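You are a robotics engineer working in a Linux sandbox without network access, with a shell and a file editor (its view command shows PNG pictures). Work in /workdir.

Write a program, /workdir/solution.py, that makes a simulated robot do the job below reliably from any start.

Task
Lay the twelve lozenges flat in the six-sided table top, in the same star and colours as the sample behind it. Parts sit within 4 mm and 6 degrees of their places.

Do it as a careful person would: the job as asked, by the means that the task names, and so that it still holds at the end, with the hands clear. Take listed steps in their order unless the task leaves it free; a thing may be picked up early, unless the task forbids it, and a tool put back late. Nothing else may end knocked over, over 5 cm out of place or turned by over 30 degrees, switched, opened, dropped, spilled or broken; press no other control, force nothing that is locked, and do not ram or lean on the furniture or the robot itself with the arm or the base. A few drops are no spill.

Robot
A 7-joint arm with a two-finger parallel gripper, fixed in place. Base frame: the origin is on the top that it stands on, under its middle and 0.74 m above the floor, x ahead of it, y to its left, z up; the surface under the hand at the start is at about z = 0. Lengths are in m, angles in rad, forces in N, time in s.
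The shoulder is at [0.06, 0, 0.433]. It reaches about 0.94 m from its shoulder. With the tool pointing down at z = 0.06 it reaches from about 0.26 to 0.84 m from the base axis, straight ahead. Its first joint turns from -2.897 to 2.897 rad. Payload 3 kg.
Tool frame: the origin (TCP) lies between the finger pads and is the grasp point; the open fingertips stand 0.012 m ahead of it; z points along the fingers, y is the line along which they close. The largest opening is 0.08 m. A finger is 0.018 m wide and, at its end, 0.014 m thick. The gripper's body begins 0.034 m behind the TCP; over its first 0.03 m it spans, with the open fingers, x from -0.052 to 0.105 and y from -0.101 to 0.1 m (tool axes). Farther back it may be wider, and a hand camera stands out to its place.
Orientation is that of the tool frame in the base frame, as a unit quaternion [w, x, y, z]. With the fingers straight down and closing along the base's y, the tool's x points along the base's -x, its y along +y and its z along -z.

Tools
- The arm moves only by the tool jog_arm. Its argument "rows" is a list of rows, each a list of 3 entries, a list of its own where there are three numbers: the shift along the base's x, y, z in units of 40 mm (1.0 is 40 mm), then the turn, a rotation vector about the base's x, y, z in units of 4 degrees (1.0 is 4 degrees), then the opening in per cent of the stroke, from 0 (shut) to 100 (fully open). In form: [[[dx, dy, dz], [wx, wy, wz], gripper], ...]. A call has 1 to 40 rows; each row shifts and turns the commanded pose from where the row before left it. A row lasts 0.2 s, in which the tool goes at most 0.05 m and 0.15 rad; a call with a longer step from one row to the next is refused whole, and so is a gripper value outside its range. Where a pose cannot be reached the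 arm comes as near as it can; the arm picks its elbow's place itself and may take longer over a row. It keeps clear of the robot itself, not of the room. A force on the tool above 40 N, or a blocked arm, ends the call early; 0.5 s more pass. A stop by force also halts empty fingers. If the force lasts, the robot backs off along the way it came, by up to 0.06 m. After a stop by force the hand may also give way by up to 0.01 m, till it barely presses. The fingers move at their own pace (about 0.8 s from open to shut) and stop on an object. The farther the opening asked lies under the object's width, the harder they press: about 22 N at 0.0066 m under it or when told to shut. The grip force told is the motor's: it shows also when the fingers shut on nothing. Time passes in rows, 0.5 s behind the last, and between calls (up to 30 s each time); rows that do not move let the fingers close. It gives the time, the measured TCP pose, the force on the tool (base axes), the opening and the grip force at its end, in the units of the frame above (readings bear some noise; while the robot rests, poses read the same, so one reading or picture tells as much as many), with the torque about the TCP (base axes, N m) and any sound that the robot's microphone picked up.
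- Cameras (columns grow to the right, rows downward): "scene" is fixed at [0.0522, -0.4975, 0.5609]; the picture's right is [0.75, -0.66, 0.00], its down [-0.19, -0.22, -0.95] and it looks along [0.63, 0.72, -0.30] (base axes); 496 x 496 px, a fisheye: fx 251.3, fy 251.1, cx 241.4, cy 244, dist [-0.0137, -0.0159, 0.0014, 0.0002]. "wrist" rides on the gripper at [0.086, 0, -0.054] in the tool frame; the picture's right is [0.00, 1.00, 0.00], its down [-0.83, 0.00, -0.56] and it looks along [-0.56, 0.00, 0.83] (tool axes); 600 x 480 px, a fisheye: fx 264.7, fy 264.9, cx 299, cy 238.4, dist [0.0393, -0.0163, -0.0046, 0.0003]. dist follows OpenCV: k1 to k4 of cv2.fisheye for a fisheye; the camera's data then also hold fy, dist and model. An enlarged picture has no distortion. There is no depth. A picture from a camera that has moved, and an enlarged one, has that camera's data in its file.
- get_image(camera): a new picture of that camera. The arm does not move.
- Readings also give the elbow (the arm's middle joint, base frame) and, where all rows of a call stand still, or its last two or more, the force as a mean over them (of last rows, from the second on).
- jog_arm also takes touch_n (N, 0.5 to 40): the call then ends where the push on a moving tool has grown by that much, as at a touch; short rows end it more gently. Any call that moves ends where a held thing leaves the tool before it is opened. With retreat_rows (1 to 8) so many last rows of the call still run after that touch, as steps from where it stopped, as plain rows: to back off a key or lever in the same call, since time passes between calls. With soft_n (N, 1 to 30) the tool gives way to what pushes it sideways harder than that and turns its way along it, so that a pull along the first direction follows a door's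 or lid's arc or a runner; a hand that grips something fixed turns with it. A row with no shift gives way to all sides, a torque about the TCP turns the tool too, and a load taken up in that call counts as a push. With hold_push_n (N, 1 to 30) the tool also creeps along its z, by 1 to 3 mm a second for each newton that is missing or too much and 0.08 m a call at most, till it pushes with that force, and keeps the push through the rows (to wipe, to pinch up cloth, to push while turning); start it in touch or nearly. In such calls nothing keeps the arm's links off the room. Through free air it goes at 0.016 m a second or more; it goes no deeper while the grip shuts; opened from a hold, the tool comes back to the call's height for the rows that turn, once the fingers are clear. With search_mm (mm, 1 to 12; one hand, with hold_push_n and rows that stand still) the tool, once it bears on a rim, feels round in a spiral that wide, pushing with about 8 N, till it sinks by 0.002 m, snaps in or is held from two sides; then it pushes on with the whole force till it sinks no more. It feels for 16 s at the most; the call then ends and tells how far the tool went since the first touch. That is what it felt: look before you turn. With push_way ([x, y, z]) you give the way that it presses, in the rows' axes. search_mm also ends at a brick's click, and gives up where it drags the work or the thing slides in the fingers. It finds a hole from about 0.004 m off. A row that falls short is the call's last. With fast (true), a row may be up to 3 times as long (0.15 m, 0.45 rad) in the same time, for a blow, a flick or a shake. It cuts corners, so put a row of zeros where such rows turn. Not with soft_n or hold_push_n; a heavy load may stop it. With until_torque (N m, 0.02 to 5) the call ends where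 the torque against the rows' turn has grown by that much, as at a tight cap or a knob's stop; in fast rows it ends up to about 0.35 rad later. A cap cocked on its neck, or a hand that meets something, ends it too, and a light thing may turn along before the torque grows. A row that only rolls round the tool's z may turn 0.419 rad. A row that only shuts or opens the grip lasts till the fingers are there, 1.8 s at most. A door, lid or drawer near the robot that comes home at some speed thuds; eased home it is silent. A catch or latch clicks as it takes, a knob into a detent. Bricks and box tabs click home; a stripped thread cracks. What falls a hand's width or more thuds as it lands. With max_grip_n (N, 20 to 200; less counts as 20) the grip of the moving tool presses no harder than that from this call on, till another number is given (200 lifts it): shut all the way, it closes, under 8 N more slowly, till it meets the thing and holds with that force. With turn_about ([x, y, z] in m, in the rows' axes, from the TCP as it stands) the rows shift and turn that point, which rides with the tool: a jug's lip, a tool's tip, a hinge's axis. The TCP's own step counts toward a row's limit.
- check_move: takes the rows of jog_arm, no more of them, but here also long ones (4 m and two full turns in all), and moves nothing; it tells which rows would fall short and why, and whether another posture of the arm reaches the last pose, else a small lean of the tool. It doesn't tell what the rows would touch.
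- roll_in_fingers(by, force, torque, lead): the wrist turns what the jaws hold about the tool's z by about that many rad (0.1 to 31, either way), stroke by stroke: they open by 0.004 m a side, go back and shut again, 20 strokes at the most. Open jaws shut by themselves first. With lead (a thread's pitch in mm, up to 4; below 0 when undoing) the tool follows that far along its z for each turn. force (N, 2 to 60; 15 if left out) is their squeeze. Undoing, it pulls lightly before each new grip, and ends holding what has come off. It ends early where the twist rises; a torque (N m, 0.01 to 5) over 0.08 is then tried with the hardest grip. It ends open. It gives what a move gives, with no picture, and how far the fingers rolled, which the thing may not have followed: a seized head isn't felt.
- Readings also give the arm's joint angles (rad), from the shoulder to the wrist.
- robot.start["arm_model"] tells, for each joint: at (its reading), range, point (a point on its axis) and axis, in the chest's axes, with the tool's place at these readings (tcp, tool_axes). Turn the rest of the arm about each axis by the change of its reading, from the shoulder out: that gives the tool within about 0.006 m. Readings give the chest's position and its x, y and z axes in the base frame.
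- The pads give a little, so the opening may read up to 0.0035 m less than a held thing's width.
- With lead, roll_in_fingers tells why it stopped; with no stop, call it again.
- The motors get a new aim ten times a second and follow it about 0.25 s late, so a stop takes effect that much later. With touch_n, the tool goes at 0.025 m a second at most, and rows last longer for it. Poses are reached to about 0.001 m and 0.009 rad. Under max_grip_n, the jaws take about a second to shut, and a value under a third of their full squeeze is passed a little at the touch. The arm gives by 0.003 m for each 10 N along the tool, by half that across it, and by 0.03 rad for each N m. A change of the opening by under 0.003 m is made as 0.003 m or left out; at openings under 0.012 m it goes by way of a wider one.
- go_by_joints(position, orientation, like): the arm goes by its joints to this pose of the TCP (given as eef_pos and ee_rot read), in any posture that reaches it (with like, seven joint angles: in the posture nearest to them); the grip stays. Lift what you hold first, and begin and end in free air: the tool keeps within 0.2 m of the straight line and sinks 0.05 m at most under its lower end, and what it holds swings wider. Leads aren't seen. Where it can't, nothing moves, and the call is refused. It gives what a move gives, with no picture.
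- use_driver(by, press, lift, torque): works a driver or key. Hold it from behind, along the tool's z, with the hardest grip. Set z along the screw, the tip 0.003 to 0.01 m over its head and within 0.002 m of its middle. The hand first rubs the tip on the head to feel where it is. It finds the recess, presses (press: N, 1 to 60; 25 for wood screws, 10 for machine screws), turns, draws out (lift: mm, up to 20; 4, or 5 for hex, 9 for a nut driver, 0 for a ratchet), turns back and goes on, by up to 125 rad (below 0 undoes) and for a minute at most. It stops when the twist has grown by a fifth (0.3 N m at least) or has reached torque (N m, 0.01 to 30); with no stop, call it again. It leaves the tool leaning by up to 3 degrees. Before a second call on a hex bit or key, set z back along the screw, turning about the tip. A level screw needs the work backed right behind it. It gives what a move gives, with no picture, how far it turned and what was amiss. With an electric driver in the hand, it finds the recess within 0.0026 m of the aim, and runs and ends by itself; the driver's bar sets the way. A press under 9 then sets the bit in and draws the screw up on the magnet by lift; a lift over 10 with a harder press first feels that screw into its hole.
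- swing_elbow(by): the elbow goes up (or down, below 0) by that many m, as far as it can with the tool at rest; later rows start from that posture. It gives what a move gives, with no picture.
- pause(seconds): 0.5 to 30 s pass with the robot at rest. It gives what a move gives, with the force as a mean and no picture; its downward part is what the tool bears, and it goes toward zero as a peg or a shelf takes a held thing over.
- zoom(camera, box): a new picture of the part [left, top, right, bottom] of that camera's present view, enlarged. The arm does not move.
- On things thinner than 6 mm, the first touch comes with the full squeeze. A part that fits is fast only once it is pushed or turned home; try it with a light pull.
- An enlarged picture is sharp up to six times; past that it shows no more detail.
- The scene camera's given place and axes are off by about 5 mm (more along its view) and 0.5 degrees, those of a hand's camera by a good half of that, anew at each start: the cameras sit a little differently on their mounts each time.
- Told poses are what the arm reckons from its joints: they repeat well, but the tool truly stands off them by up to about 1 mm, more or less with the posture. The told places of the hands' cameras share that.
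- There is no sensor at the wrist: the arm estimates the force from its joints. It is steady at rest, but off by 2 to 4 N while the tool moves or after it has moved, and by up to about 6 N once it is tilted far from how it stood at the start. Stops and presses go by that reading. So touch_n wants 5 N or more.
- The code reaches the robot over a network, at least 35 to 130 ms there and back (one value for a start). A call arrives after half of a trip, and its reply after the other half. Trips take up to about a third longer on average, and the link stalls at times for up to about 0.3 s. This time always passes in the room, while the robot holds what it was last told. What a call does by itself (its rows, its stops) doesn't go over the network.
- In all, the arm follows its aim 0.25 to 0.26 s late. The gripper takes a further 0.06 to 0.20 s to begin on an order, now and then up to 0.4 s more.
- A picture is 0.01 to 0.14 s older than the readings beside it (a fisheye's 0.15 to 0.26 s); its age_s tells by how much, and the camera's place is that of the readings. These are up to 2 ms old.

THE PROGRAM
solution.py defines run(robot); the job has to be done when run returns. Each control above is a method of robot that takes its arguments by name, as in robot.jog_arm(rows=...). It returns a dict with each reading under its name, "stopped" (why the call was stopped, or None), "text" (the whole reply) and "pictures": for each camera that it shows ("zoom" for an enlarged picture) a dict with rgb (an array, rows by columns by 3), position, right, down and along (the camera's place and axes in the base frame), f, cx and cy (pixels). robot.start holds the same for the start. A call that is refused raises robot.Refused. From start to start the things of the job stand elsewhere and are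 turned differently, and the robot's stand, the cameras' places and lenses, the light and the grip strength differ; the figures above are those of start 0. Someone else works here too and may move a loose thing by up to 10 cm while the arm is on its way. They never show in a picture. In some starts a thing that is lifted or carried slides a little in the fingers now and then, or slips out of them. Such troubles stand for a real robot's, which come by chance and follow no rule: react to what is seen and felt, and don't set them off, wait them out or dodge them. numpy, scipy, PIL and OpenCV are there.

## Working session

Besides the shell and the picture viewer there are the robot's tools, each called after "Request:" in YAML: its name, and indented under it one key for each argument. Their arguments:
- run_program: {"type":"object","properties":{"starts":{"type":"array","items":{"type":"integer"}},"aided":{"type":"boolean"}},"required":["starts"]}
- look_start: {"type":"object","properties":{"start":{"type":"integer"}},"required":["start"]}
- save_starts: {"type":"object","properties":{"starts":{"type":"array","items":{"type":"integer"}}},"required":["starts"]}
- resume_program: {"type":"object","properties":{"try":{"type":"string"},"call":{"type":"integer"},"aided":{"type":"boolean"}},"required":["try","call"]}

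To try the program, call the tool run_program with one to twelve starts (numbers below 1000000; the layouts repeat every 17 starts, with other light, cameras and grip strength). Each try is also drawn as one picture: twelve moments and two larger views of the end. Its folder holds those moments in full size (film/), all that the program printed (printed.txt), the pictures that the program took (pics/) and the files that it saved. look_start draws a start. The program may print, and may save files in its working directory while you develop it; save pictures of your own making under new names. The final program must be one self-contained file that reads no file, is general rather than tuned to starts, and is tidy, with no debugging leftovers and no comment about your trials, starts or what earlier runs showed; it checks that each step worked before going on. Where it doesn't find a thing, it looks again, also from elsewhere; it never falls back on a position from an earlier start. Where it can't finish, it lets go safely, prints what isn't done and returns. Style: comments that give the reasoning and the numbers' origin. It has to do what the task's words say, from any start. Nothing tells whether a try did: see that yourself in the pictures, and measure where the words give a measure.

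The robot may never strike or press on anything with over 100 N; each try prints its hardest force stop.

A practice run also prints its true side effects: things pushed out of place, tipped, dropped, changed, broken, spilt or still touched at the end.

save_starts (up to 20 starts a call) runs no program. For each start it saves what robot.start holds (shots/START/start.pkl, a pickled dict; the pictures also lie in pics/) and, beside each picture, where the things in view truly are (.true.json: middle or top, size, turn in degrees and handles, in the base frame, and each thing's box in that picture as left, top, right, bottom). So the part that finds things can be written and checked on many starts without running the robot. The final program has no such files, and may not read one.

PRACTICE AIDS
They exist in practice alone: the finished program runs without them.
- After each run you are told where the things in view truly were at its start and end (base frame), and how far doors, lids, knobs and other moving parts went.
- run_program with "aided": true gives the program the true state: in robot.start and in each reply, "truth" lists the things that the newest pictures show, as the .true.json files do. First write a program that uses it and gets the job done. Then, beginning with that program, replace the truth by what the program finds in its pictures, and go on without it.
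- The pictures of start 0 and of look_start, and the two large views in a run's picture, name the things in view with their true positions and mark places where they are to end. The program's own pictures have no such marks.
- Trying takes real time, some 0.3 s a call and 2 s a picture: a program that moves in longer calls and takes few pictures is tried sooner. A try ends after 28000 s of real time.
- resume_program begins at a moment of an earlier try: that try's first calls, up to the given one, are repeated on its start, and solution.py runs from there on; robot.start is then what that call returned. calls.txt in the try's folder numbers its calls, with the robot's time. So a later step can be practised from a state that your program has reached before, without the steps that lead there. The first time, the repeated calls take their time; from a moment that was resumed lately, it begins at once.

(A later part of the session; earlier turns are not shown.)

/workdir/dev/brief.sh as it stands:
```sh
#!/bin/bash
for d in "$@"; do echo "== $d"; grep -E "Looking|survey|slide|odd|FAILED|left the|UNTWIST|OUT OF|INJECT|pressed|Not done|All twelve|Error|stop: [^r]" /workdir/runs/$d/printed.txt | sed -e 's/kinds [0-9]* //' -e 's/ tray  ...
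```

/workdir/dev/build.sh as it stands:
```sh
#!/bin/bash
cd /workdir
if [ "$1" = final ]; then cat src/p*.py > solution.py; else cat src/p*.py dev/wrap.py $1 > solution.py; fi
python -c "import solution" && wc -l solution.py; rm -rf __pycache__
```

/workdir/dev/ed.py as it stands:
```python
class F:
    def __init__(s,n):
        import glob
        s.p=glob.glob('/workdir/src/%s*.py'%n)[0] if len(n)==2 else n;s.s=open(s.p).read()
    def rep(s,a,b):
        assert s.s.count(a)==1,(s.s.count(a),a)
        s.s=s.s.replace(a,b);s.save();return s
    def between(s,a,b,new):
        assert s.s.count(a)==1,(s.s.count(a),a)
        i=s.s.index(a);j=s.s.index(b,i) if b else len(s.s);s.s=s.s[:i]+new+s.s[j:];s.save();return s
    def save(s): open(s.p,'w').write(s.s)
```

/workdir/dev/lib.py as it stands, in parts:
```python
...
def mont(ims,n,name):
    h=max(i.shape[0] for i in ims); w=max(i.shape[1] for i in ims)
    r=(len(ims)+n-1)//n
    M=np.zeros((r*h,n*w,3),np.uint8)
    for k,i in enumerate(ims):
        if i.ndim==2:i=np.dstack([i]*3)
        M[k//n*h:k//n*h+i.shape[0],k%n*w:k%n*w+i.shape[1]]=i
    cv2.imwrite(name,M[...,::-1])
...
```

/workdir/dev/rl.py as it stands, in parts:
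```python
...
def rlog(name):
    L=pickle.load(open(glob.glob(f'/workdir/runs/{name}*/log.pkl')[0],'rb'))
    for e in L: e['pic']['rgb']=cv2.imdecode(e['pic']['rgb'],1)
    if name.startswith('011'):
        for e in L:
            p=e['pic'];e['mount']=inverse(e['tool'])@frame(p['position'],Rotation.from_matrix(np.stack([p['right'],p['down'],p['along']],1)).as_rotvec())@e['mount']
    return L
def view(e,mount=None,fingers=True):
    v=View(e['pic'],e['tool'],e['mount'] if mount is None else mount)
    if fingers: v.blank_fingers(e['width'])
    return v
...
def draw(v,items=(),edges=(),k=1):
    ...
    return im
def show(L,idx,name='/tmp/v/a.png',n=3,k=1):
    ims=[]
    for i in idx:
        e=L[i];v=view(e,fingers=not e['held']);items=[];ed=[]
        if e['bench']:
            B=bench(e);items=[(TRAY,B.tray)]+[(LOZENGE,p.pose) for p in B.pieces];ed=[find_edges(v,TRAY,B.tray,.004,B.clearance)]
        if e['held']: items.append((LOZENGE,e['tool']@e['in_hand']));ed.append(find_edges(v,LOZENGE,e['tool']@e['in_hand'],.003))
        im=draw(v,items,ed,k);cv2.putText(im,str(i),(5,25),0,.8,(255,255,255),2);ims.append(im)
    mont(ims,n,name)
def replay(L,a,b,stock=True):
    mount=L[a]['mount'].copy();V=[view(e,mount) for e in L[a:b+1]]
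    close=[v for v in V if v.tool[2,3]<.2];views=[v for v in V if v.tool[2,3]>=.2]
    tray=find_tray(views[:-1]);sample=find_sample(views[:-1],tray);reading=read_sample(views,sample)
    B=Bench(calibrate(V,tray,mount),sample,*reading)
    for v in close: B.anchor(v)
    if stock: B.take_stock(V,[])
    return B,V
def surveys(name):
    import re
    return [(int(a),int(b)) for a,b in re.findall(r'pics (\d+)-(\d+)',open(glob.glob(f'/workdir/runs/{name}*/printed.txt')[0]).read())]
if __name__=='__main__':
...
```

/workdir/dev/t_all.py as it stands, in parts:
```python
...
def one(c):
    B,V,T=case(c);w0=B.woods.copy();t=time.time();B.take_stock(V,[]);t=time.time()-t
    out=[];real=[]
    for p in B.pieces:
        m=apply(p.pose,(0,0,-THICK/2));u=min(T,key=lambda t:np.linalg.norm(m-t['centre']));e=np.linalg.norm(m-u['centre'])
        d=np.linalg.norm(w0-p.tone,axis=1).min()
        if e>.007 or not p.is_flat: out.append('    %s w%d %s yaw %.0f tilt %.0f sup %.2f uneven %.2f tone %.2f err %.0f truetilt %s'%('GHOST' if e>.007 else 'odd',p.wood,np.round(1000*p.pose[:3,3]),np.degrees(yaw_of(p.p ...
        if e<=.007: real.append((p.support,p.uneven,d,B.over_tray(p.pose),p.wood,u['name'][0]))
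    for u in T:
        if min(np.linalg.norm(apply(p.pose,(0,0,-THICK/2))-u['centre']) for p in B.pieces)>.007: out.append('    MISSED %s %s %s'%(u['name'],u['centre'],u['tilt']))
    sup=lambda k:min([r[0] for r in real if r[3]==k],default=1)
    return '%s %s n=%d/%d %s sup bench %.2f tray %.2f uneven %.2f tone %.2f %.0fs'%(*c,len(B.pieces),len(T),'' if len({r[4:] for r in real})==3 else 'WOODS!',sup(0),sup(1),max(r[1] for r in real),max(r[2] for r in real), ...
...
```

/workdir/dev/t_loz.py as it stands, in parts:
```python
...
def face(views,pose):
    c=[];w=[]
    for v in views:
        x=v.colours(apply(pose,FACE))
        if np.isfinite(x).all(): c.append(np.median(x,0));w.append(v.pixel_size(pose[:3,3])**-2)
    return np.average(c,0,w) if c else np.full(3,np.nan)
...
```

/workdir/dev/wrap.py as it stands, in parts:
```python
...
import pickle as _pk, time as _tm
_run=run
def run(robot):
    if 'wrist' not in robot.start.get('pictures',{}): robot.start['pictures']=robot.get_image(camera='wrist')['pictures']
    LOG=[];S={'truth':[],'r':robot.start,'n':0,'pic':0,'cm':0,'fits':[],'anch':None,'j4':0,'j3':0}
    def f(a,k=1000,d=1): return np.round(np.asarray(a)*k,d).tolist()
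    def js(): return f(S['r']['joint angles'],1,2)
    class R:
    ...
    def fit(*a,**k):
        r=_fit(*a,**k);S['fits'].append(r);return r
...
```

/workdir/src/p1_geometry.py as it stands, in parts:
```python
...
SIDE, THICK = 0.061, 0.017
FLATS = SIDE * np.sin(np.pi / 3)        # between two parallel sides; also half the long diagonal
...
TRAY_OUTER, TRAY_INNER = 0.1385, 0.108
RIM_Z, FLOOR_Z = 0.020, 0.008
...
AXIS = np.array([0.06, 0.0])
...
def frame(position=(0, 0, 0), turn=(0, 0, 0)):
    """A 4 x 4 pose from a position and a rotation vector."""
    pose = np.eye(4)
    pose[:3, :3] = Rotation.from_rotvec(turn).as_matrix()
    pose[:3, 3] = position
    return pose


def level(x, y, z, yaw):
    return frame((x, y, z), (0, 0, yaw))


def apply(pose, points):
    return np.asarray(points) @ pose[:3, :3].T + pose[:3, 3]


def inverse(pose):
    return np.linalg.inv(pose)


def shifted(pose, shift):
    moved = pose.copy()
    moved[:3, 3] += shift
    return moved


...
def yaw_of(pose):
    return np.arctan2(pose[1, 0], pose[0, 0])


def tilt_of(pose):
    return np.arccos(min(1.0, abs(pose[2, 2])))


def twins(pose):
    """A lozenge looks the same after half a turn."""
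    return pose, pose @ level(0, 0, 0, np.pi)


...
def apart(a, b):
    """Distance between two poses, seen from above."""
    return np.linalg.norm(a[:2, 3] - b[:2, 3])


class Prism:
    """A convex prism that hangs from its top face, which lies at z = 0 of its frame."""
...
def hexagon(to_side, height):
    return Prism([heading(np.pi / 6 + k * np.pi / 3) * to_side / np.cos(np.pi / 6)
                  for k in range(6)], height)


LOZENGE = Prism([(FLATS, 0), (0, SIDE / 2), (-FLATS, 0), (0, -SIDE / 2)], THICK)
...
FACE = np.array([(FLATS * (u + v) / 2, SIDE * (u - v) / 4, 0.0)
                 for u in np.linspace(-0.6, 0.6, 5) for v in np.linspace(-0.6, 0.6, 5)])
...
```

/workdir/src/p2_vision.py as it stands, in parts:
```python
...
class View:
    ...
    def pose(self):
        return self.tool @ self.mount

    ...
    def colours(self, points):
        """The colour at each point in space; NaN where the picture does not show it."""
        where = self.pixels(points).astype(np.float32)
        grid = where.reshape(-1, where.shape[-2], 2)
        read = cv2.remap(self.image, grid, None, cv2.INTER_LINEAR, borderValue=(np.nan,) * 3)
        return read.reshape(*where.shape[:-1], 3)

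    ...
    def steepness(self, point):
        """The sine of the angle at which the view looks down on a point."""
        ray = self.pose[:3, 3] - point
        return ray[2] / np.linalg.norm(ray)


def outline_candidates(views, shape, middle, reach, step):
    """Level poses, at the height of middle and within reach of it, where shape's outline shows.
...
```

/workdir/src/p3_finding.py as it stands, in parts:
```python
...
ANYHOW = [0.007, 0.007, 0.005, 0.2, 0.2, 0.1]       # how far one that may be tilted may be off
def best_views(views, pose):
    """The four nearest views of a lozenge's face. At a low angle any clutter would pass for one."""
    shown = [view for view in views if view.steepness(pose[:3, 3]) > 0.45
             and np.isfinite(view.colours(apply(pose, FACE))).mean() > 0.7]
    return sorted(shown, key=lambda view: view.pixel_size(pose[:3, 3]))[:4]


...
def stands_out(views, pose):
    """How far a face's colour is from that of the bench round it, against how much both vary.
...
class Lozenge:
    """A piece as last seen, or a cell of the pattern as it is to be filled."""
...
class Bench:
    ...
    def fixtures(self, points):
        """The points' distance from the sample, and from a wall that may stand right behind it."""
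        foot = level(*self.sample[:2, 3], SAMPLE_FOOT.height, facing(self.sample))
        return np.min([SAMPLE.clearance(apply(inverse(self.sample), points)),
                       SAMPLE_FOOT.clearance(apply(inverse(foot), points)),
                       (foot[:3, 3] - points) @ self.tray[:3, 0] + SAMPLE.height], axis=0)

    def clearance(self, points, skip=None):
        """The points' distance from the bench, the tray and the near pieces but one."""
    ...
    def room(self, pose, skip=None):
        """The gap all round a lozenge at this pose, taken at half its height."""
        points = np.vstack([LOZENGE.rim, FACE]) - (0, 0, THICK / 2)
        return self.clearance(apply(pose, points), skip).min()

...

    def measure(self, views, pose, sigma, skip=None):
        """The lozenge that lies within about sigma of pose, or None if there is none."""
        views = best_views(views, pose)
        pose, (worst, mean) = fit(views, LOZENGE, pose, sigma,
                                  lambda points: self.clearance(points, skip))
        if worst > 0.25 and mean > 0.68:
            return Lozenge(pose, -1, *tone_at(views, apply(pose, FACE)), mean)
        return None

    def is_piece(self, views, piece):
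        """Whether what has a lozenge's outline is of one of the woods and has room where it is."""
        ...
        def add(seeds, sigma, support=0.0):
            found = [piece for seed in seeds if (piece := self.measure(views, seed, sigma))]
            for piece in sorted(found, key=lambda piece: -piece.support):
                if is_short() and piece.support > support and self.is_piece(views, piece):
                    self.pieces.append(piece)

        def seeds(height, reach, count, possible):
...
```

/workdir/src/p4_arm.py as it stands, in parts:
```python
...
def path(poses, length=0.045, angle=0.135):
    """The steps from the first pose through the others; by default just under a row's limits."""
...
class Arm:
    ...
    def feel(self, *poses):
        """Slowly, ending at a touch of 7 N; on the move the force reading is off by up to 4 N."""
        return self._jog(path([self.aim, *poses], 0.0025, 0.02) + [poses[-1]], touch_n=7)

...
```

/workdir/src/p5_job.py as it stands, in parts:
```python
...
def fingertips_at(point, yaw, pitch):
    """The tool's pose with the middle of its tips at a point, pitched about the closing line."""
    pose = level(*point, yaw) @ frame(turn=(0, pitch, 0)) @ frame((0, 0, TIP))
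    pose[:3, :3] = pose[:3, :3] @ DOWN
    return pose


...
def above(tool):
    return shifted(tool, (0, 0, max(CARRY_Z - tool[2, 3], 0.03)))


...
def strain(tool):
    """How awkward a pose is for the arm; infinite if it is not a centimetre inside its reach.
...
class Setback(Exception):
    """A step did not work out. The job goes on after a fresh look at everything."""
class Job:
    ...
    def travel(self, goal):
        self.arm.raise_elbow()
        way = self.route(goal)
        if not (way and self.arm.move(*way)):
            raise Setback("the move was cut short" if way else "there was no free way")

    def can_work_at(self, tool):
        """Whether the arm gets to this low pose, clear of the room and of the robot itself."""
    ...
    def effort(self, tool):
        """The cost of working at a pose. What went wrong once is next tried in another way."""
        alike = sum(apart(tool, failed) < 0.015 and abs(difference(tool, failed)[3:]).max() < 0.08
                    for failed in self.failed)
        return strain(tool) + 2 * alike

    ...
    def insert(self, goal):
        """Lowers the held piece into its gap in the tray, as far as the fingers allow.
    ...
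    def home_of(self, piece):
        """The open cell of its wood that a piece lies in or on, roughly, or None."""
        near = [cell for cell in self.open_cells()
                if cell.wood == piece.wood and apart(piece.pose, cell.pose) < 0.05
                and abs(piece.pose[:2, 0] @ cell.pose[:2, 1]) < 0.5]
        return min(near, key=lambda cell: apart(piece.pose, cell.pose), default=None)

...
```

```bash
cd /workdir/dev; export OMP_NUM_THREADS=1 OPENBLAS_NUM_THREADS=1; cat > /tmp/v/e3.py <<'EOF'
import sys; sys.path.insert(0,'/workdir/dev')
from ed import F
f=F('p2')
f.between('    def steepness','def outline_candidates','''    def squareness(self, pose):
        """The sine of the angle at which the view looks onto a lozenge's top face."""
        eye = apply(inverse(pose), self.pose[:3, 3])
        return eye[2] / np.linalg.norm(eye)


''')
f=F('p3')
f.rep('view.steepness(pose[:3, 3])','view.squareness(pose)')
f=F('p1')
f.rep('''TRAY = hexagon(TRAY_OUTER, RIM_Z)
''','''LOZENGE_SIDE = Prism(np.array([(1, 1), (-1, 1), (-1, -1), (1, -1)]) * (SIDE, THICK) / 2, FLATS)
TRAY = hexagon(TRAY_OUTER, RIM_Z)
''')
f.rep('''

def pattern(''','''

def standing(top):
    """The poses of a lozenge that stands on a side, given that of the side which is on top:
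    for either face, and slanting either way."""
    return [twin @ frame((-way * SIDE / 4, -THICK / 2, -FLATS / 2), (np.pi / 2, 0, 0))
            @ level(0, 0, 0, way * np.pi / 6) for twin in twins(top) for way in (1, -1)]


def pattern(''')
EOF
python /tmp/v/e3.py
cat > /tmp/v/d5.py <<'EOF'
import sys; sys.path.insert(0,'/workdir/dev')
from rl import *
import warnings;warnings.simplefilter('ignore')
name='020_start3';L=rlog(name)
for a,b in surveys(name)[1:]:
    B,V=replay(L,a,b)
    T=[t for e in L[a:b+1] for t in e['truth'] if 'loz' in t['name'] and t['tilt']>45]
    t0=time.time()
    C=list(itertools.islice(outline_candidates(V,LOZENGE_SIDE,np.array([*B.tray[:2,3],FLATS+.003]),.6,.004),300))
    print('time',time.time()-t0,len(C))
    C=[c for c in C if B.room(shifted(c,(0,0,-.035)))>-.007 and B.fixtures(c[:3,3])>0 and apart(c,level(*AXIS,0,0))<.68]
    print(len(C))
    for i,c in enumerate(C[:60]):
        d=min(np.linalg.norm(np.array(t['centre'][:2])-c[:2,3]) for t in T)
        for j,s in enumerate(standing(c)):
          for nm,sg in (('any',ANYHOW),('up',[.007,.007,.003,.03,.03,.08])):
            p=B.measure(V,s,sg)
            if p: 
                m=apply(p.pose,(0,0,-THICK/2));e=min(np.linalg.norm(np.array(t['centre'])-m) for t in T)
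                print(i,j,nm,'seed d %.0f'%(1000*d),(1000*m).round(),'err %.0f'%(1000*e),'tilt %.0f sup %.2f uneven %.2f tone %.2f'%(np.degrees(tilt_of(p.pose)),p.support,p.uneven,np.linalg.norm(B.woods-p.tone,axis=1).min()),len(best_views(V,p.pose)),'out %.1f'%stands_out(best_views(V,p.pose),p.pose),B.is_piece(V,p))
        if d<.025: print('seed',i,(1000*c[:2,3]).round(),'%.0f'%np.degrees(yaw_of(c)),[len(best_views(V,s)) for s in standing(c)])
mont([draw(v) for v in V[1:7]],3,'/tmp/v/a.png')
EOF
python /tmp/v/d5.py
```

```text
time 7.991835832595825 279
145
0 0 up seed d 106 [183. 426.  30.] err 124 tilt 89 sup 0.76 uneven 0.15 tone 0.26 3 out 1.4 False
0 1 any seed d 106 [184. 436.  21.] err 134 tilt 54 sup 0.90 uneven 0.07 tone 0.24 4 out 1.5 False
1 0 any seed d 112 [186. 422.  32.] err 122 tilt 76 sup 0.81 uneven 0.16 tone 0.13 0 out 0.0 False
1 1 any seed d 112 [182. 435.  18.] err 133 tilt 41 sup 0.85 uneven 0.09 tone 0.22 4 out 1.5 False
2 0 any seed d 131 [185. 434.  23.] err 133 tilt 56 sup 0.87 uneven 0.08 tone 0.24 4 out 1.5 False
2 0 up seed d 131 [188. 428.  31.] err 128 tilt 86 sup 0.79 uneven 0.15 tone 0.19 2 out 1.5 False
2 1 any seed d 131 [205. 436.  28.] err 143 tilt 66 sup 0.85 uneven 0.50 tone 0.99 0 out 0.0 False
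3 0 any seed d 10 [318. 301.  27.] err 2 tilt 90 sup 1.00 uneven 0.26 tone 0.47 3 out 3.1 True
3 0 up seed d 10 [318. 301.  27.] err 2 tilt 90 sup 1.00 uneven 0.26 tone 0.47 3 out 3.2 True
seed 3 [327. 306.] 40 [3, 3, 0, 0]
4 0 any seed d 7 [312. 302.  23.] err 8 tilt 89 sup 0.90 uneven 0.30 tone 0.31 4 out 2.8 False
4 0 up seed d 7 [312. 298.  25.] err 8 tilt 87 sup 0.82 uneven 0.31 tone 0.31 4 out 2.9 False
seed 4 [323. 306.] 20 [4, 4, 0, 0]
5 2 up seed d 306 [553. 119.  29.] err 295 tilt 86 sup 0.74 uneven 0.27 tone 0.55 4 out 0.3 False
5 3 any seed d 306 [552. 107.  31.] err 303 tilt 80 sup 0.77 uneven 0.26 tone 0.54 4 out 0.3 False
5 3 up seed d 306 [547. 113.  35.] err 295 tilt 90 sup 0.69 uneven 0.32 tone 0.56 4 out 0.4 False
7 2 any seed d 336 [554.  27.  31.] err 319 tilt 58 sup 0.89 uneven 0.14 tone 1.25 0 out 0.0 False
9 1 any seed d 532 [-175. -104.   33.] err 520 tilt 64 sup 1.00 uneven 0.08 tone 1.29 0 out 0.0 False
12 1 any seed d 13 [ 336. -203.   28.] err 3 tilt 89 sup 1.00 uneven 0.07 tone 0.71 4 out 2.0 True
12 1 up seed d 13 [ 336. -203.   28.] err 2 tilt 89 sup 1.00 uneven 0.07 tone 0.71 4 out 2.0 True
seed 12 [ 347. -210.] 160 [4, 4, 0, 0]
13 2 any seed d 264 [555. 192.  25.] err 259 tilt 80 sup 0.77 uneven 0.22 tone 0.56 4 out 0.3 False
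13 2 up seed d 264 [554. 193.  26.] err 258 tilt 83 sup 0.86 uneven 0.20 tone 0.57 4 out 0.4 False
13 3 any seed d 264 [551. 179.  32.] err 262 tilt 80 sup 0.83 uneven 0.20 tone 0.60 4 out 0.6 False
13 3 up seed d 264 [552. 173.  30.] err 265 tilt 85 sup 0.80 uneven 0.37 tone 0.53 4 out 0.5 False
14 3 any seed d 107 [ 449. -192.   28.] err 114 tilt 77 sup 0.79 uneven 0.44 tone 0.48 0 out 0.0 False
15 2 any seed d 253 [555. 214.  25.] err 251 tilt 79 sup 0.76 uneven 0.16 tone 0.39 4 out 0.7 False
15 2 up seed d 253 [554. 214.  25.] err 250 tilt 85 sup 0.76 uneven 0.15 tone 0.44 4 out 0.7 False
15 3 any seed d 253 [555. 203.  26.] err 255 tilt 81 sup 0.70 uneven 0.20 tone 0.57 4 out 0.6 False
15 3 up seed d 253 [551. 194.  27.] err 255 tilt 90 sup 0.80 uneven 0.17 tone 0.59 4 out 0.5 False
16 1 any seed d 18 [145. 302.  29.] err 6 tilt 83 sup 1.00 uneven 0.06 tone 1.21 1 out 1.9 True
16 1 up seed d 18 [140. 308.  27.] err 3 tilt 89 sup 1.00 uneven 0.06 tone 1.21 1 out 2.0 True
seed 16 [143. 290.] 90 [2, 1, 0, 0]
23 2 any seed d 271 [549. 192.  35.] err 254 tilt 83 sup 0.69 uneven 0.18 tone 0.57 4 out 0.4 False
23 3 up seed d 271 [556. 181.  27.] err 265 tilt 90 sup 0.69 uneven 0.19 tone 0.60 4 out 0.4 False
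24 3 any seed d 104 [ 447. -219.   24.] err 113 tilt 57 sup 0.90 uneven 0.14 tone 0.31 3 out 1.6 False
24 3 up seed d 104 [ 441. -223.   29.] err 108 tilt 90 sup 0.95 uneven 0.17 tone 0.31 1 out 4.0 False
31 2 any seed d 290 [542. 122.  35.] err 286 tilt 77 sup 0.70 uneven 0.25 tone 0.59 2 out 0.3 False
31 3 any seed d 290 [520.  99.  30.] err 284 tilt 63 sup 0.72 uneven 1.17 tone 1.58 4 out 0.7 False
43 2 any seed d 187 [ 544. -194.   27.] err 209 tilt 78 sup 0.74 uneven 0.28 tone 0.31 4 out 1.7 False
55 2 any seed d 462 [699.  78.  39.] err 440 tilt 57 sup 0.90 uneven 0.16 tone 1.24 0 out 0.0 False
time 8.776288986206055 243
123
0 0 any seed d 10 [318. 302.  27.] err 2 tilt 90 sup 1.00 uneven 0.27 tone 0.55 4 out 3.1 True
0 0 up seed d 10 [318. 302.  27.] err 2 tilt 90 sup 1.00 uneven 0.27 tone 0.55 4 out 3.1 True
seed 0 [327. 306.] 40 [3, 4, 0, 0]
1 1 any seed d 113 [184. 437.  19.] err 136 tilt 49 sup 0.92 uneven 0.09 tone 0.21 4 out 1.3 False
4 0 any seed d 342 [560.  29.  31.] err 325 tilt 58 sup 0.90 uneven 0.11 tone 1.24 0 out 0.0 False
8 1 any seed d 13 [ 337. -203.   28.] err 3 tilt 89 sup 1.00 uneven 0.09 tone 0.69 4 out 2.0 True
8 1 up seed d 13 [ 337. -203.   28.] err 3 tilt 89 sup 1.00 uneven 0.09 tone 0.69 4 out 2.1 True
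seed 8 [ 347. -210.] 155 [4, 4, 0, 0]
9 2 any seed d 309 [553. 119.  30.] err 296 tilt 81 sup 0.76 uneven 0.28 tone 0.49 4 out 0.3 False
9 3 any seed d 309 [554.  93.  28.] err 313 tilt 87 sup 0.76 uneven 0.28 tone 0.55 4 out 0.4 False
9 3 up seed d 309 [553.  93.  30.] err 312 tilt 86 sup 0.72 uneven 0.28 tone 0.53 4 out 0.4 False
10 2 any seed d 267 [553. 192.  30.] err 257 tilt 80 sup 0.77 uneven 0.25 tone 0.56 4 out 0.4 False
10 2 up seed d 267 [550. 196.  32.] err 253 tilt 87 sup 0.68 uneven 0.18 tone 0.64 4 out 0.4 False
10 3 any seed d 267 [553. 155.  30.] err 275 tilt 80 sup 0.83 uneven 0.32 tone 0.45 4 out 0.3 False
10 3 up seed d 267 [552. 173.  30.] err 265 tilt 86 sup 0.80 uneven 0.34 tone 0.52 4 out 0.4 False
11 3 any seed d 107 [ 447. -217.   27.] err 113 tilt 71 sup 1.00 uneven 0.12 tone 0.26 4 out 1.2 False
13 2 any seed d 271 [559. 201.  19.] err 260 tilt 84 sup 0.69 uneven 0.20 tone 0.60 4 out 0.4 False
seed 14 [143. 294.] 90 [2, 1, 0, 0]
22 2 any seed d 251 [552. 214.  31.] err 248 tilt 78 sup 0.70 uneven 0.20 tone 0.31 4 out 0.7 False
22 2 up seed d 251 [552. 215.  29.] err 248 tilt 87 sup 0.73 uneven 0.14 tone 0.55 4 out 0.5 False
22 3 any seed d 251 [551. 207.  31.] err 250 tilt 85 sup 0.80 uneven 0.26 tone 0.63 4 out 0.7 False
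22 3 up seed d 251 [549. 206.  32.] err 249 tilt 88 sup 0.76 uneven 0.21 tone 0.67 4 out 0.7 False
23 3 any seed d 231 [535. 207.  41.] err 235 tilt 74 sup 0.83 uneven 0.18 tone 0.66 0 out 0.0 False
23 3 up seed d 231 [542. 203.  40.] err 243 tilt 89 sup 0.85 uneven 0.25 tone 0.70 4 out 0.7 False
30 2 any seed d 150 [367. 462.  26.] err 169 tilt 62 sup 0.95 uneven 0.07 tone 0.12 3 out 1.1 False
33 0 any seed d 427 [ -85. -169.   33.] err 421 tilt 54 sup 0.95 uneven 0.08 tone 1.35 0 out 0.0 False
36 2 any seed d 124 [380. 426.  30.] err 140 tilt 65 sup 0.70 uneven 0.68 tone 0.31 0 out 0.0 False
52 3 any seed d 225 [375.  81.  28.] err 226 tilt 50 sup 0.70 uneven 0.04 tone 0.24 4 out 0.6 False
55 2 up seed d 187 [ 541. -192.   28.] err 206 tilt 90 sup 0.69 uneven 0.35 tone 0.46 4 out 1.5 False
```

View /tmp/v/a.png

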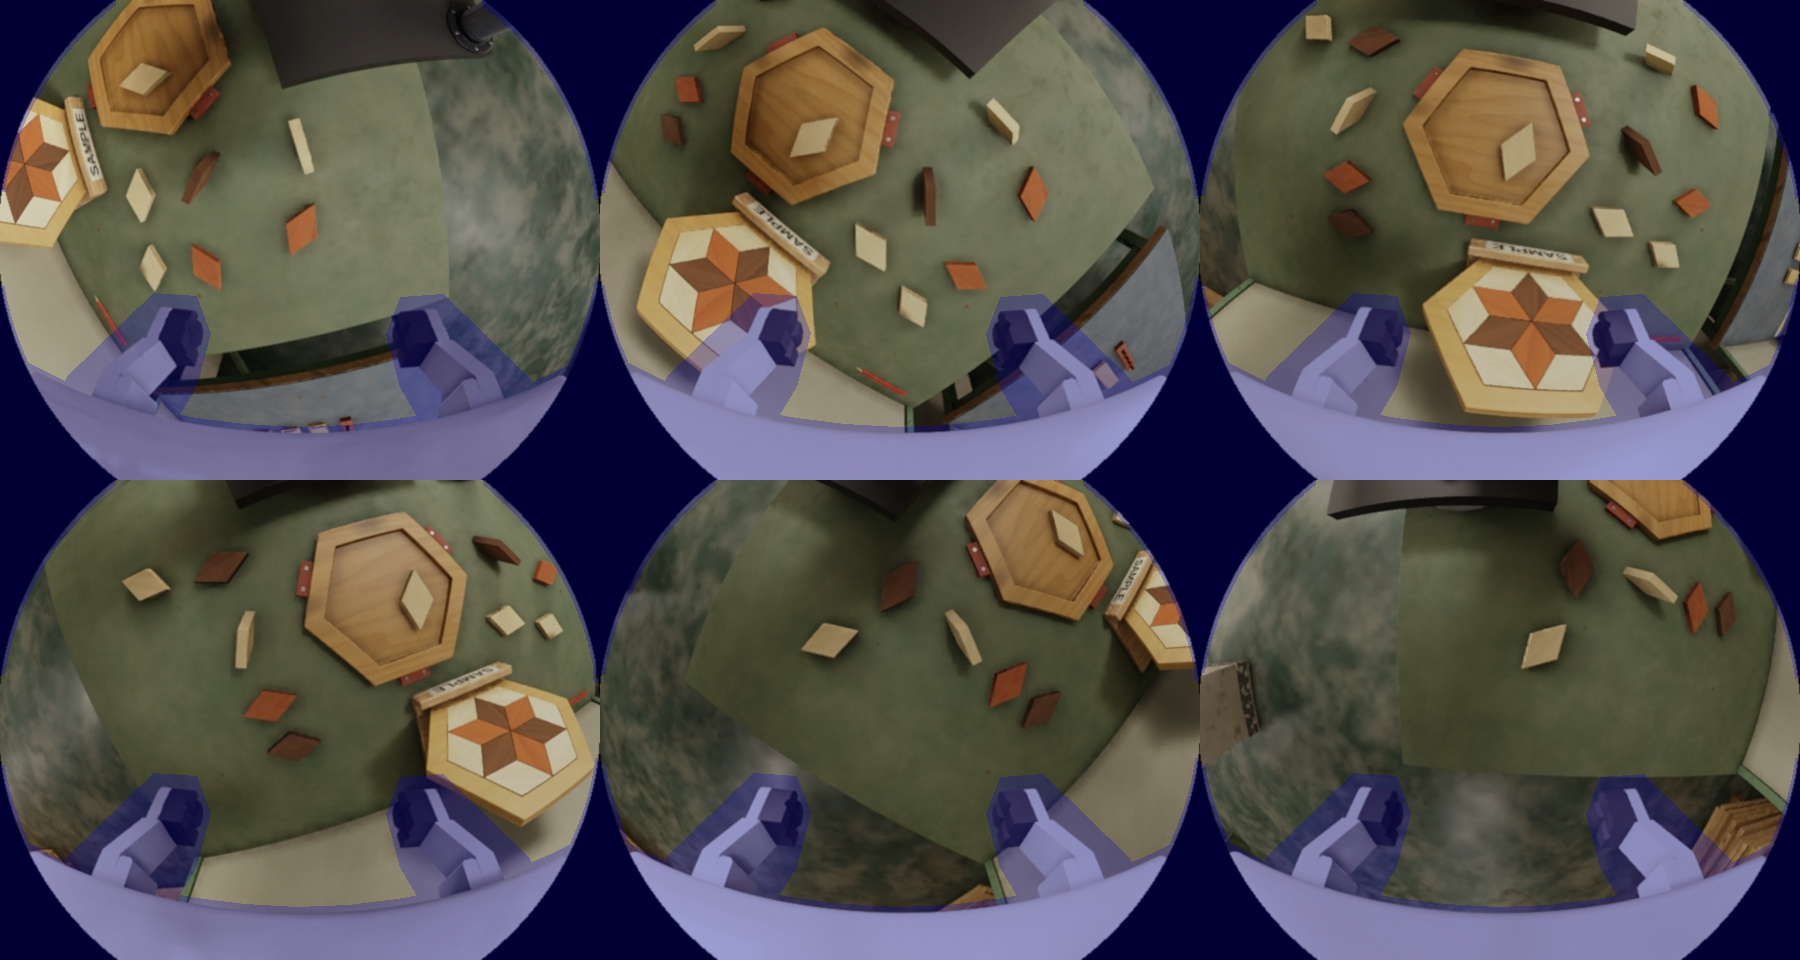

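```bash
cd /workdir/dev; export OMP_NUM_THREADS=1 OPENBLAS_NUM_THREADS=1; cat > /tmp/v/e4.py <<'EOF'
import sys; sys.path.insert(0,'/workdir/dev')
from ed import F
f=F('p3')
f.rep('''ANYHOW = [0.007, 0.007, 0.005, 0.2, 0.2, 0.1]       # how far one that may be tilted may be off
''','''# How far a fallen piece may be from the pose where its outline showed: x, y, z and turns.
TILTED = [0.007, 0.007, 0.005, 0.2, 0.2, 0.1]
STANDING = [0.007, 0.007, 0.003, 0.04, 0.04, 0.08]
''')
f.between('def best_views','    return sorted(shown','''def best_views(views, pose):
    """The four nearest views of a lozenge's face. At a low angle any clutter would pass for one,
    but the face of one that stands is seen no better from above."""
    shown = [view for view in views if view.squareness(pose) > 0.45 - 0.1 * tilt_of(pose)
             and np.isfinite(view.colours(apply(pose, FACE))).mean() > 0.7]
''')
f.rep('piece.uneven < 0.3\n','piece.uneven < 0.35\n')
f.rep('''        if not (np.linalg.norm(self.woods - piece.tone, axis=1).min() < 2.5 and piece.uneven < 0.35
''','''        if not (np.linalg.norm(self.woods - piece.tone, axis=1).min() < 2.5 and piece.uneven < 0.35
''')
f.rep('def seeds(height, reach, count, possible):','def seeds(height, reach, count, possible, shape=LOZENGE):')
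f.rep('outline_candidates(views, LOZENGE, middle, reach, 0.004)','outline_candidates(views, shape, middle, reach, 0.004)')
f.rep('''ANYHOW, 0.8)
''','''TILTED, 0.8)
        tops = seeds(FLATS + FLOOR_Z / 2, 0.6, 30, raised, LOZENGE_SIDE)
        add([pose for top in tops for pose in standing(top)], STANDING, 0.85)
''')
f=F('p5')
f.rep('''    def free_hand(self):
''','''    def topple(self, piece):
        """Pushes over a piece that stands on a side, with the shut fingers 10 mm under its top."""
        high = apply(piece.pose, (0, 0, -THICK / 2)) + (0, 0, FLATS / 2 - 0.01)
        choice = itertools.product((1, -1), yaw_of(piece.pose) + np.radians((0, 90, 180, 270)),
                                   np.radians((0, 12, -12)))
        pushes = [[fingertips_at(high + way * reach * piece.pose[:3, 2], yaw, pitch)
                   for reach in (-0.034, 0.01)] for way, yaw, pitch in choice]
        for start, end in sorted(pushes, key=lambda push: self.effort(push[0]) + tilt_of(push[0])):
            if all(strain(tool) < np.inf and self.can_work_at(tool) for tool in (start, end)):
                self.trying = start
                self.arm.opening = 0
                self.travel(above(start))
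                self.arm.feel(start, end)
                raise Setback("a lozenge stood on its side and was pushed over")

    def free_hand(self):
''')
f.rep('''        for piece in strays:
            home = self.home_of(piece)
            if home and piece.is_flat''','''        for piece in strays:
            if tilt_of(piece.pose) > 1.1:
                self.topple(piece)
            home = self.home_of(piece)
            if home and piece.is_flat''')
EOF
python /tmp/v/e4.py; python t_all.py 020_start3 018_start11 018_start10 013_start0 2>&1 | cut -c1-150; grep -n "" ../runs/020_start3/calls.txt | sed -n '122,132p' | cut -c1-150
```

```text
020_start3 0 n=12/12  sup bench 0.93 tray 1.00 uneven 0.11 tone 0.94 10s
020_start3 1 n=12/12  sup bench 0.97 tray 1.00 uneven 0.26 tone 1.62 47s
    odd w1 [324. 294.  27.] yaw 44 tilt 89 sup 1.00 uneven 0.26 tone 1.16 err 1 truetilt 90
    odd w0 [ 340. -195.   28.] yaw 153 tilt 89 sup 1.00 uneven 0.07 tone 1.09 err 3 truetilt 90
    odd w0 [151. 306.  28.] yaw 92 tilt 89 sup 0.98 uneven 0.06 tone 1.62 err 2 truetilt 90
020_start3 2 n=12/12  sup bench 0.96 tray 1.00 uneven 0.26 tone 1.26 53s
    odd w1 [324. 295.  27.] yaw 44 tilt 89 sup 1.00 uneven 0.26 tone 1.26 err 1 truetilt 90
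    odd w0 [ 341. -196.   28.] yaw 153 tilt 89 sup 1.00 uneven 0.09 tone 1.09 err 3 truetilt 90
    odd w0 [132. 307.  30.] yaw -89 tilt 90 sup 1.00 uneven 0.04 tone 0.51 err 4 truetilt 90
018_start11 0 n=12/12  sup bench 1.00 tray 1.00 uneven 0.17 tone 1.03 10s
018_start11 1 n=12/12  sup bench 1.00 tray 0.96 uneven 0.20 tone 1.12 10s
018_start11 2 n=12/12  sup bench 1.00 tray 0.76 uneven 0.16 tone 1.02 19s
    odd w2 [333. 148.  34.] yaw 123 tilt 20 sup 1.00 uneven 0.09 tone 0.63 err 1 truetilt 22
018_start11 3 n=12/12  sup bench 1.00 tray 0.94 uneven 0.16 tone 1.03 10s
018_start11 4 n=12/12  sup bench 0.99 tray 0.97 uneven 0.16 tone 0.99 10s
018_start11 5 n=10/12  sup bench 1.00 tray 0.88 uneven 0.18 tone 1.01 47s
    odd w1 [394. 171.  42.] yaw 137 tilt 1 sup 1.00 uneven 0.08 tone 0.35 err 1 truetilt 0
    MISSED maple lozenge [0.436, 0.147, 0.017] 0
    MISSED maple lozenge [0.355, 0.194, 0.017] 0
018_start11 6 n=12/12  sup bench 1.00 tray 0.89 uneven 0.21 tone 1.01 9s
018_start10 0 n=12/12  sup bench 0.91 tray 1.00 uneven 0.13 tone 0.87 11s
018_start10 1 n=12/12  sup bench 1.00 tray 0.95 uneven 0.14 tone 0.86 9s
018_start10 2 n=12/12  sup bench 0.95 tray 0.95 uneven 0.17 tone 1.04 10s
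018_start10 3 n=12/12  sup bench 0.90 tray 0.93 uneven 0.13 tone 0.89 21s
    odd w2 [372. 129.  33.] yaw 58 tilt 20 sup 1.00 uneven 0.10 tone 0.55 err 0 truetilt 20
018_start10 4 n=12/12  sup bench 0.98 tray 0.95 uneven 0.14 tone 0.96 11s
018_start10 5 n=12/12  sup bench 0.92 tray 0.86 uneven 0.22 tone 1.04 22s
    odd w2 [330. 104.  33.] yaw 60 tilt 19 sup 0.96 uneven 0.10 tone 1.04 err 1 truetilt 20
018_start10 6 n=12/12  sup bench 1.00 tray 0.81 uneven 0.22 tone 0.94 29s
    odd w2 [336. 195.  34.] yaw 126 tilt 21 sup 1.00 uneven 0.09 tone 0.24 err 1 truetilt 22
018_start10 7 n=12/12  sup bench 1.00 tray 0.81 uneven 0.27 tone 0.89 27s
    odd w2 [336. 195.  34.] yaw 126 tilt 21 sup 0.99 uneven 0.11 tone 0.22 err 1 truetilt 22
018_start10 8 n=11/12  sup bench 1.00 tray 0.86 uneven 0.21 tone 0.79 46s
    odd w2 [402. 168.  43.] yaw 7 tilt 1 sup 0.97 uneven 0.14 tone 0.45 err 0 truetilt 0
    MISSED maple lozenge [0.435, 0.197, 0.017] 0
018_start10 9 n=12/12  sup bench 1.00 tray 0.87 uneven 0.19 tone 1.02 9s
018_start10 10 n=12/12  sup bench 1.00 tray 0.87 uneven 0.19 tone 0.90 9s
013_start0 0 n=12/12  sup bench 1.00 tray 1.00 uneven 0.11 tone 1.18 10s
013_start0 1 n=12/12  sup bench 0.93 tray 0.90 uneven 0.11 tone 1.05 10s
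013_start0 2 n=12/12  sup bench 0.89 tray 0.90 uneven 0.13 tone 0.75 9s
013_start0 3 n=12/12  sup bench 1.00 tray 0.88 uneven 0.11 tone 0.79 9s
013_start0 4 n=12/12  sup bench 1.00 tray 0.83 uneven 0.14 tone 0.80 19s
    odd w1 [479. -66.  39.] yaw 15 tilt 37 sup 0.99 uneven 0.13 tone 0.63 err 1 truetilt 37
013_start0 5 n=12/12  sup bench 1.00 tray 0.82 uneven 0.15 tone 0.89 19s
    odd w1 [479. -66.  39.] yaw 15 tilt 36 sup 0.96 uneven 0.13 tone 0.64 err 0 truetilt 37
013_start0 6 n=12/12  sup bench 1.00 tray 0.84 uneven 0.18 tone 0.90 19s
    odd w1 [480. -66.  40.] yaw 15 tilt 37 sup 0.98 uneven 0.14 tone 0.59 err 1 truetilt 37
013_start0 7 n=12/12  sup bench 1.00 tray 0.83 uneven 0.15 tone 0.93 19s
    odd w1 [479. -66.  39.] yaw 15 tilt 37 sup 0.96 uneven 0.12 tone 0.70 err 1 truetilt 37
013_start0 8 n=12/12  sup bench 1.00 tray 0.82 uneven 0.16 tone 0.89 20s
    odd w1 [479. -66.  39.] yaw 15 tilt 37 sup 0.99 uneven 0.13 tone 0.61 err 1 truetilt 37
013_start0 9 n=12/12  sup bench 1.00 tray 0.82 uneven 0.14 tone 0.94 20s
    odd w1 [479. -66.  39.] yaw 15 tilt 37 sup 0.99 uneven 0.12 tone 0.54 err 1 truetilt 37
122:122 187.3 s jog_arm
123:123 190.8 s jog_arm
124:124 192.4 s jog_arm
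125:125 193.5 s jog_arm
126:126 193.6 s get_image
127:127 195.8 s jog_arm
128:128 195.8 s check_move
129:129 199.8 s jog_arm
130:130 200.7 s swing_elbow
131:131 202.4 s jog_arm
132:132 203.6 s jog_arm
```

```bash
cd /workdir; dev/build.sh
```

```text
1564 solution.py
```

Request:
resume_program:
  try: "020_start3"
  call: 127
  aided: true

```text
start 3: the program ran to its end; ended at 864 s after 461 calls; force stops 0; side effects: none; picture: runs/021_start3/film.png
truly, at the start (base frame, m): maple lozenge middle [0.156, 0.297, 0.009], turned -79.0 degrees; maple lozenge middle [0.35, -0.2, 0.009], turned -25.0 degrees; maple lozenge middle [0.507, 0.44, 0.009], turned -112.0 degrees; maple lozenge middle [0.159, -0.342, 0.009], turned -129.0 degrees; maple lozenge middle [0.462, 0.291, 0.009], turned -110.0 degrees; maple lozenge middle [0.334, -0.341, 0.009], turned -34.0 degrees; walnut lozenge middle [0.33, 0.302, 0.009], turned -14.0 degrees; cherry lozenge middle [0.46, -0.218, 0.009], turned -91.0 degrees; walnut lozenge middle [0.203, -0.2, 0.009], turned -88.0 degrees; cherry lozenge middle [0.385, 0.469, 0.009], turned 99.0 degrees; walnut lozenge middle [0.552, -0.209, 0.009], turned -99.0 degrees; cherry lozenge middle [0.183, 0.446, 0.009], turned -130.0 degrees
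truly, at the end (base frame, m): maple lozenge middle [0.435, 0.003, 0.017], turned 60.0 degrees; maple lozenge middle [0.354, 0.144, 0.017], turned 0.0 degrees; maple lozenge middle [0.273, 0.097, 0.017], turned -120.0 degrees; maple lozenge middle [0.435, 0.097, 0.017], turned -60.0 degrees; maple lozenge middle [0.354, -0.043, 0.017], turned -180.0 degrees; maple lozenge middle [0.274, 0.003, 0.017], turned 120.0 degrees; walnut lozenge middle [0.3, 0.05, 0.017], turned 0.0 degrees; cherry lozenge middle [0.408, 0.051, 0.017], turned 0.0 degrees; walnut lozenge middle [0.381, 0.097, 0.017], turned 60.0 degrees; cherry lozenge middle [0.327, 0.003, 0.017], turned 60.0 degrees; walnut lozenge middle [0.382, 0.004, 0.017], turned -60.0 degrees; cherry lozenge middle [0.327, 0.096, 0.017], turned 120.0 degrees; sample middle [0.635, 0.144, 0.144], turned -90.0 degrees; table top middle [0.354, 0.05, 0.01], turned -90.0 degrees
 0.2, 0.1] sup [[1.0, 1.0]] tilt 0.2 T-est [-1.6, -0.7, 0.0] yaw -0.4 tilt 1 anchor [0.4, 0.0, 1.1, -2.7, -1.8, -2.4]
    held #100 w 52.1 change [0.3, -0.1, 0.2] [0.0, -0.6, -0.1] sup [[1.0, 1.0]] tilt 0.9 T-est [-0.9, 0.2, 0.6] yaw 0.1 tilt 1 anchor [0.3, -0.4, 1.0, -1.2, -3.3, -3.6]
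      release miss [0.4, 0.0, -0.0, 0.2, -0.0, 2.8] z 38.9
    recheck #101 [0.5, 1.0, 0.1] yaw 0.9 sup [[0.8, 0.95]] T-est [-1.3, -1.0, 0.4] yaw -1.0 tilt 0 anchor [0.6, -0.3, 1.2, -1.5, -0.4, -4.1] j [0.48, -0.05, 2.74]
take wood 2 r 0.456 az -29 roll -33 lean -0 tips [0.0, 0.0, -10.0] call 401 t=779 checks 87
    recheck #102 [-0.0, 1.1, 0.0] yaw 0.1 sup [[1.0, 1.0]] T-est [-0.5, -1.6, 0.5] yaw 0.1 tilt 0  j [0.6, -0.1, 2.42]
    held #103 w 52.1 change [-0.9, -0.5, 0.3] [-0.0, 0.7, -0.2] sup [[1.0, 1.0]] tilt 0.6 T-est [-0.1, -0.4, 0.2] yaw -0.0 tilt 0 
  lay cell 6 off 0.0 room 0.4 call 409
    held #104 w 52.1 change [-0.1, 0.0, 0.3] [-0.1, -0.1, -0.1] sup [[1.0, 1.0]] tilt 0.2 T-est [-1.4, 0.2, -0.1] yaw 0.1 tilt 1 anchor [0.5, -0.7, 0.9, -2.7, -1.6, -5.5]
    held #105 w 52.1 change [0.9, 0.1, -0.3] [-0.0, -0.4, -0.0] sup [[1.0, 1.0]] tilt 0.5 T-est [-0.6, 0.8, 0.1] yaw -0.0 tilt 1 anchor [0.8, -0.8, 0.7, -3.2, -0.4, -5.7]
     [call 416] stop: row 5: the force on the tool changed by as much a [0.4079, 0.0518, 0.0412] [0.1, -1.9, 1.6] 0.0521 [0.14, 0.63, 0.0, 2.7, -0.01, -0.18, -0.37]
    held #106 w 52.1 change [-0.1, 0.0, 0.0] [0.0, 0.0, -0.0] sup [[1.0, 1.0]] tilt 0.1 T-est [-0.5, 0.7, -0.4] yaw -0.1 tilt 0 anchor [0.3, -0.7, 0.9, -3.3, -1.8, -5.5]
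     [call 420] stop: row 5: the force on the tool changed by as much a [0.4088, 0.0518, 0.0417] [0.8, -1.6, 0.6] 0.0521 [0.14, 0.63, 0.0, 2.7, -0.01, -0.2, -0.37]
    held #107 w 52.1 change [0.2, -0.0, -0.0] [-0.0, -0.0, 0.0] sup [[1.0, 1.0]] tilt 0.1 T-est [-0.2, 0.2, -0.1] yaw -0.1 tilt 0 anchor [0.7, -0.8, 1.0, -2.5, -0.6, -5.5]
      release miss [-0.2, -0.1, 0.1, -0.1, 1.6, -0.2] z 37.9
    recheck #108 [-0.0, 0.7, 0.0] yaw -0.3 sup [[0.8, 0.95]] T-est [-1.0, 0.1, 0.5] yaw 0.2 tilt 0 anchor [0.5, -0.6, 0.2, -2.5, -1.8, -4.0] j [0.51, 0.0, 2.75]
survey 0 pics 109-119 call 457 t=852 pieces 12 [6, 3, 3] kinds 000000212121 open 0 minsup 0.89 tray [354.3, 50.5] 0.05 mount [-2.7, -1.7, 2.7, 0.2, -2.5, -0.6] real 38
   cells 0:1.0/-0.1 1:0.5/0.2 2:0.4/0.1 3:0.3/0.0 4:0.9/0.0 5:0.8/0.7 6:1.1/0.3 7:1.2/-0.4 8:1.9/-0.9 9:1.5/-0.5 10:1.1/-0.0 11:0.5/-0.6
All twelve lozenges lie in their places.
end t=864 calls 460 pics 120
```

```bash
cd /workdir; dev/brief.sh 021_start3
```

```text
== 021_start3
survey 0 pics 0-10 call 29 t=238 pieces 11 [5, 3, 3] open 12 minsup 1.00
   odd piece wood 0 [373.7, 89.2, 25.2] yaw 166.7 tilt 0.0 sup 1.00 T-est [0.3, -0.2, 0.3] yaw 0.3 tilt 0
   odd piece wood 1 [324.4, 292.1, 28.1] yaw 44.0 tilt 88.8 sup 1.00 T-est [0.5, 1.9, -1.3] yaw -1.0 tilt 90
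   odd piece wood 0 [339.4, -195.5, 28.4] yaw 153.3 tilt 89.0 sup 1.00 T-est [-0.5, -1.9, -1.5] yaw -0.3 tilt 90
Looking again: a lozenge stood on its side and was pushed over.
survey 0 pics 11-21 call 67 t=321 pieces 12 [6, 3, 3] open 12 minsup 0.82
   odd piece wood 0 [374.7, 89.5, 25.2] yaw 166.7 tilt 0.0 sup 1.00 T-est [-0.7, -0.5, 0.3] yaw 0.3 tilt 0
   odd piece wood 0 [340.6, -199.4, 25.5] yaw 153.2 tilt 89.5 sup 0.99 T-est [-1.7, 2.0, 1.5] yaw -0.2 tilt 90
   odd piece wood 0 [150.9, 309.0, 26.6] yaw 91.4 tilt 89.4 sup 0.98 T-est [0.5, -0.8, 0.3] yaw -1.4 tilt 90
Looking again: a lozenge stood on its side and was pushed over.
survey 1 pics 22-32 call 104 t=402 pieces 12 [6, 3, 3] open 12 minsup 0.99
   odd piece wood 0 [374.0, 89.3, 25.2] yaw 166.8 tilt 0.0 sup 1.00 T-est [0.0, -0.3, 0.3] yaw 0.2 tilt 0
   odd piece wood 0 [152.1, 306.3, 28.2] yaw 92.0 tilt 89.6 sup 0.99 T-est [-0.7, 1.9, -1.2] yaw -2.0 tilt 90
Looking again: a lozenge stood on its side and was pushed over.
survey 2 pics 33-44 call 144 t=491 pieces 12 [6, 3, 3] open 12 minsup 0.94
   odd piece wood 0 [373.4, 89.6, 25.2] yaw 167.0 tilt 0.0 sup 1.00 T-est [0.6, -0.6, 0.3] yaw 0.0 tilt 0
slide by 2.7 tilt 0 call 365
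      pressed: wanted [-2.6, 0.3] went [-1.2, 0.5, -0.1] force [1.2, -0.3, 9.4]
survey 0 pics 109-119 call 457 t=852 pieces 12 [6, 3, 3] open 0 minsup 0.89
All twelve lozenges lie in their places.
```

```bash
cd /workdir/dev; cat > /tmp/v/e5.py <<'EOF'
import sys; sys.path.insert(0,'/workdir/dev')
from ed import F
f=F('p3')
f.between('    def measure(','            return Lozenge(pose, -1','''    def measure(self, views, pose, sigma, known=None):
        """The lozenge that lies within about sigma of pose, or None if there is none.

        A new one has to show all four sides; of one that is known, three will do.
        """
        views = best_views(views, pose)
        pose, (worst, mean) = fit(views, LOZENGE, pose, sigma,
                                  lambda points: self.clearance(points, known))
        if (known or worst > 0.25) and mean > 0.68:
''')
f=F('/workdir/dev/wrap.py')
f.rep('''_run=run
''','''_run=run
import builtins as _b
def print(*a):
    with open('log.txt','a') as _f: _b.print(*a,file=_f)
    if str(a[0]).startswith(('Looking','All tw','Not done')): _b.print(*a)
''')
f=F('/workdir/dev/brief.sh')
f.rep('/workdir/runs/$d/printed.txt','$(ls /workdir/runs/$d/log.txt /workdir/runs/$d/printed.txt 2>/dev/null | head -1)')
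f=F('/workdir/dev/rl.py')
f.rep("glob.glob(f'/workdir/runs/{name}*/printed.txt')[0]","(glob.glob(f'/workdir/runs/{name}*/log.txt')+glob.glob(f'/workdir/runs/{name}*/printed.txt'))[0]")
EOF
python /tmp/v/e5.py; cd ..; dev/build.sh; rm -f log.txt
```

```text
1571 solution.py
```

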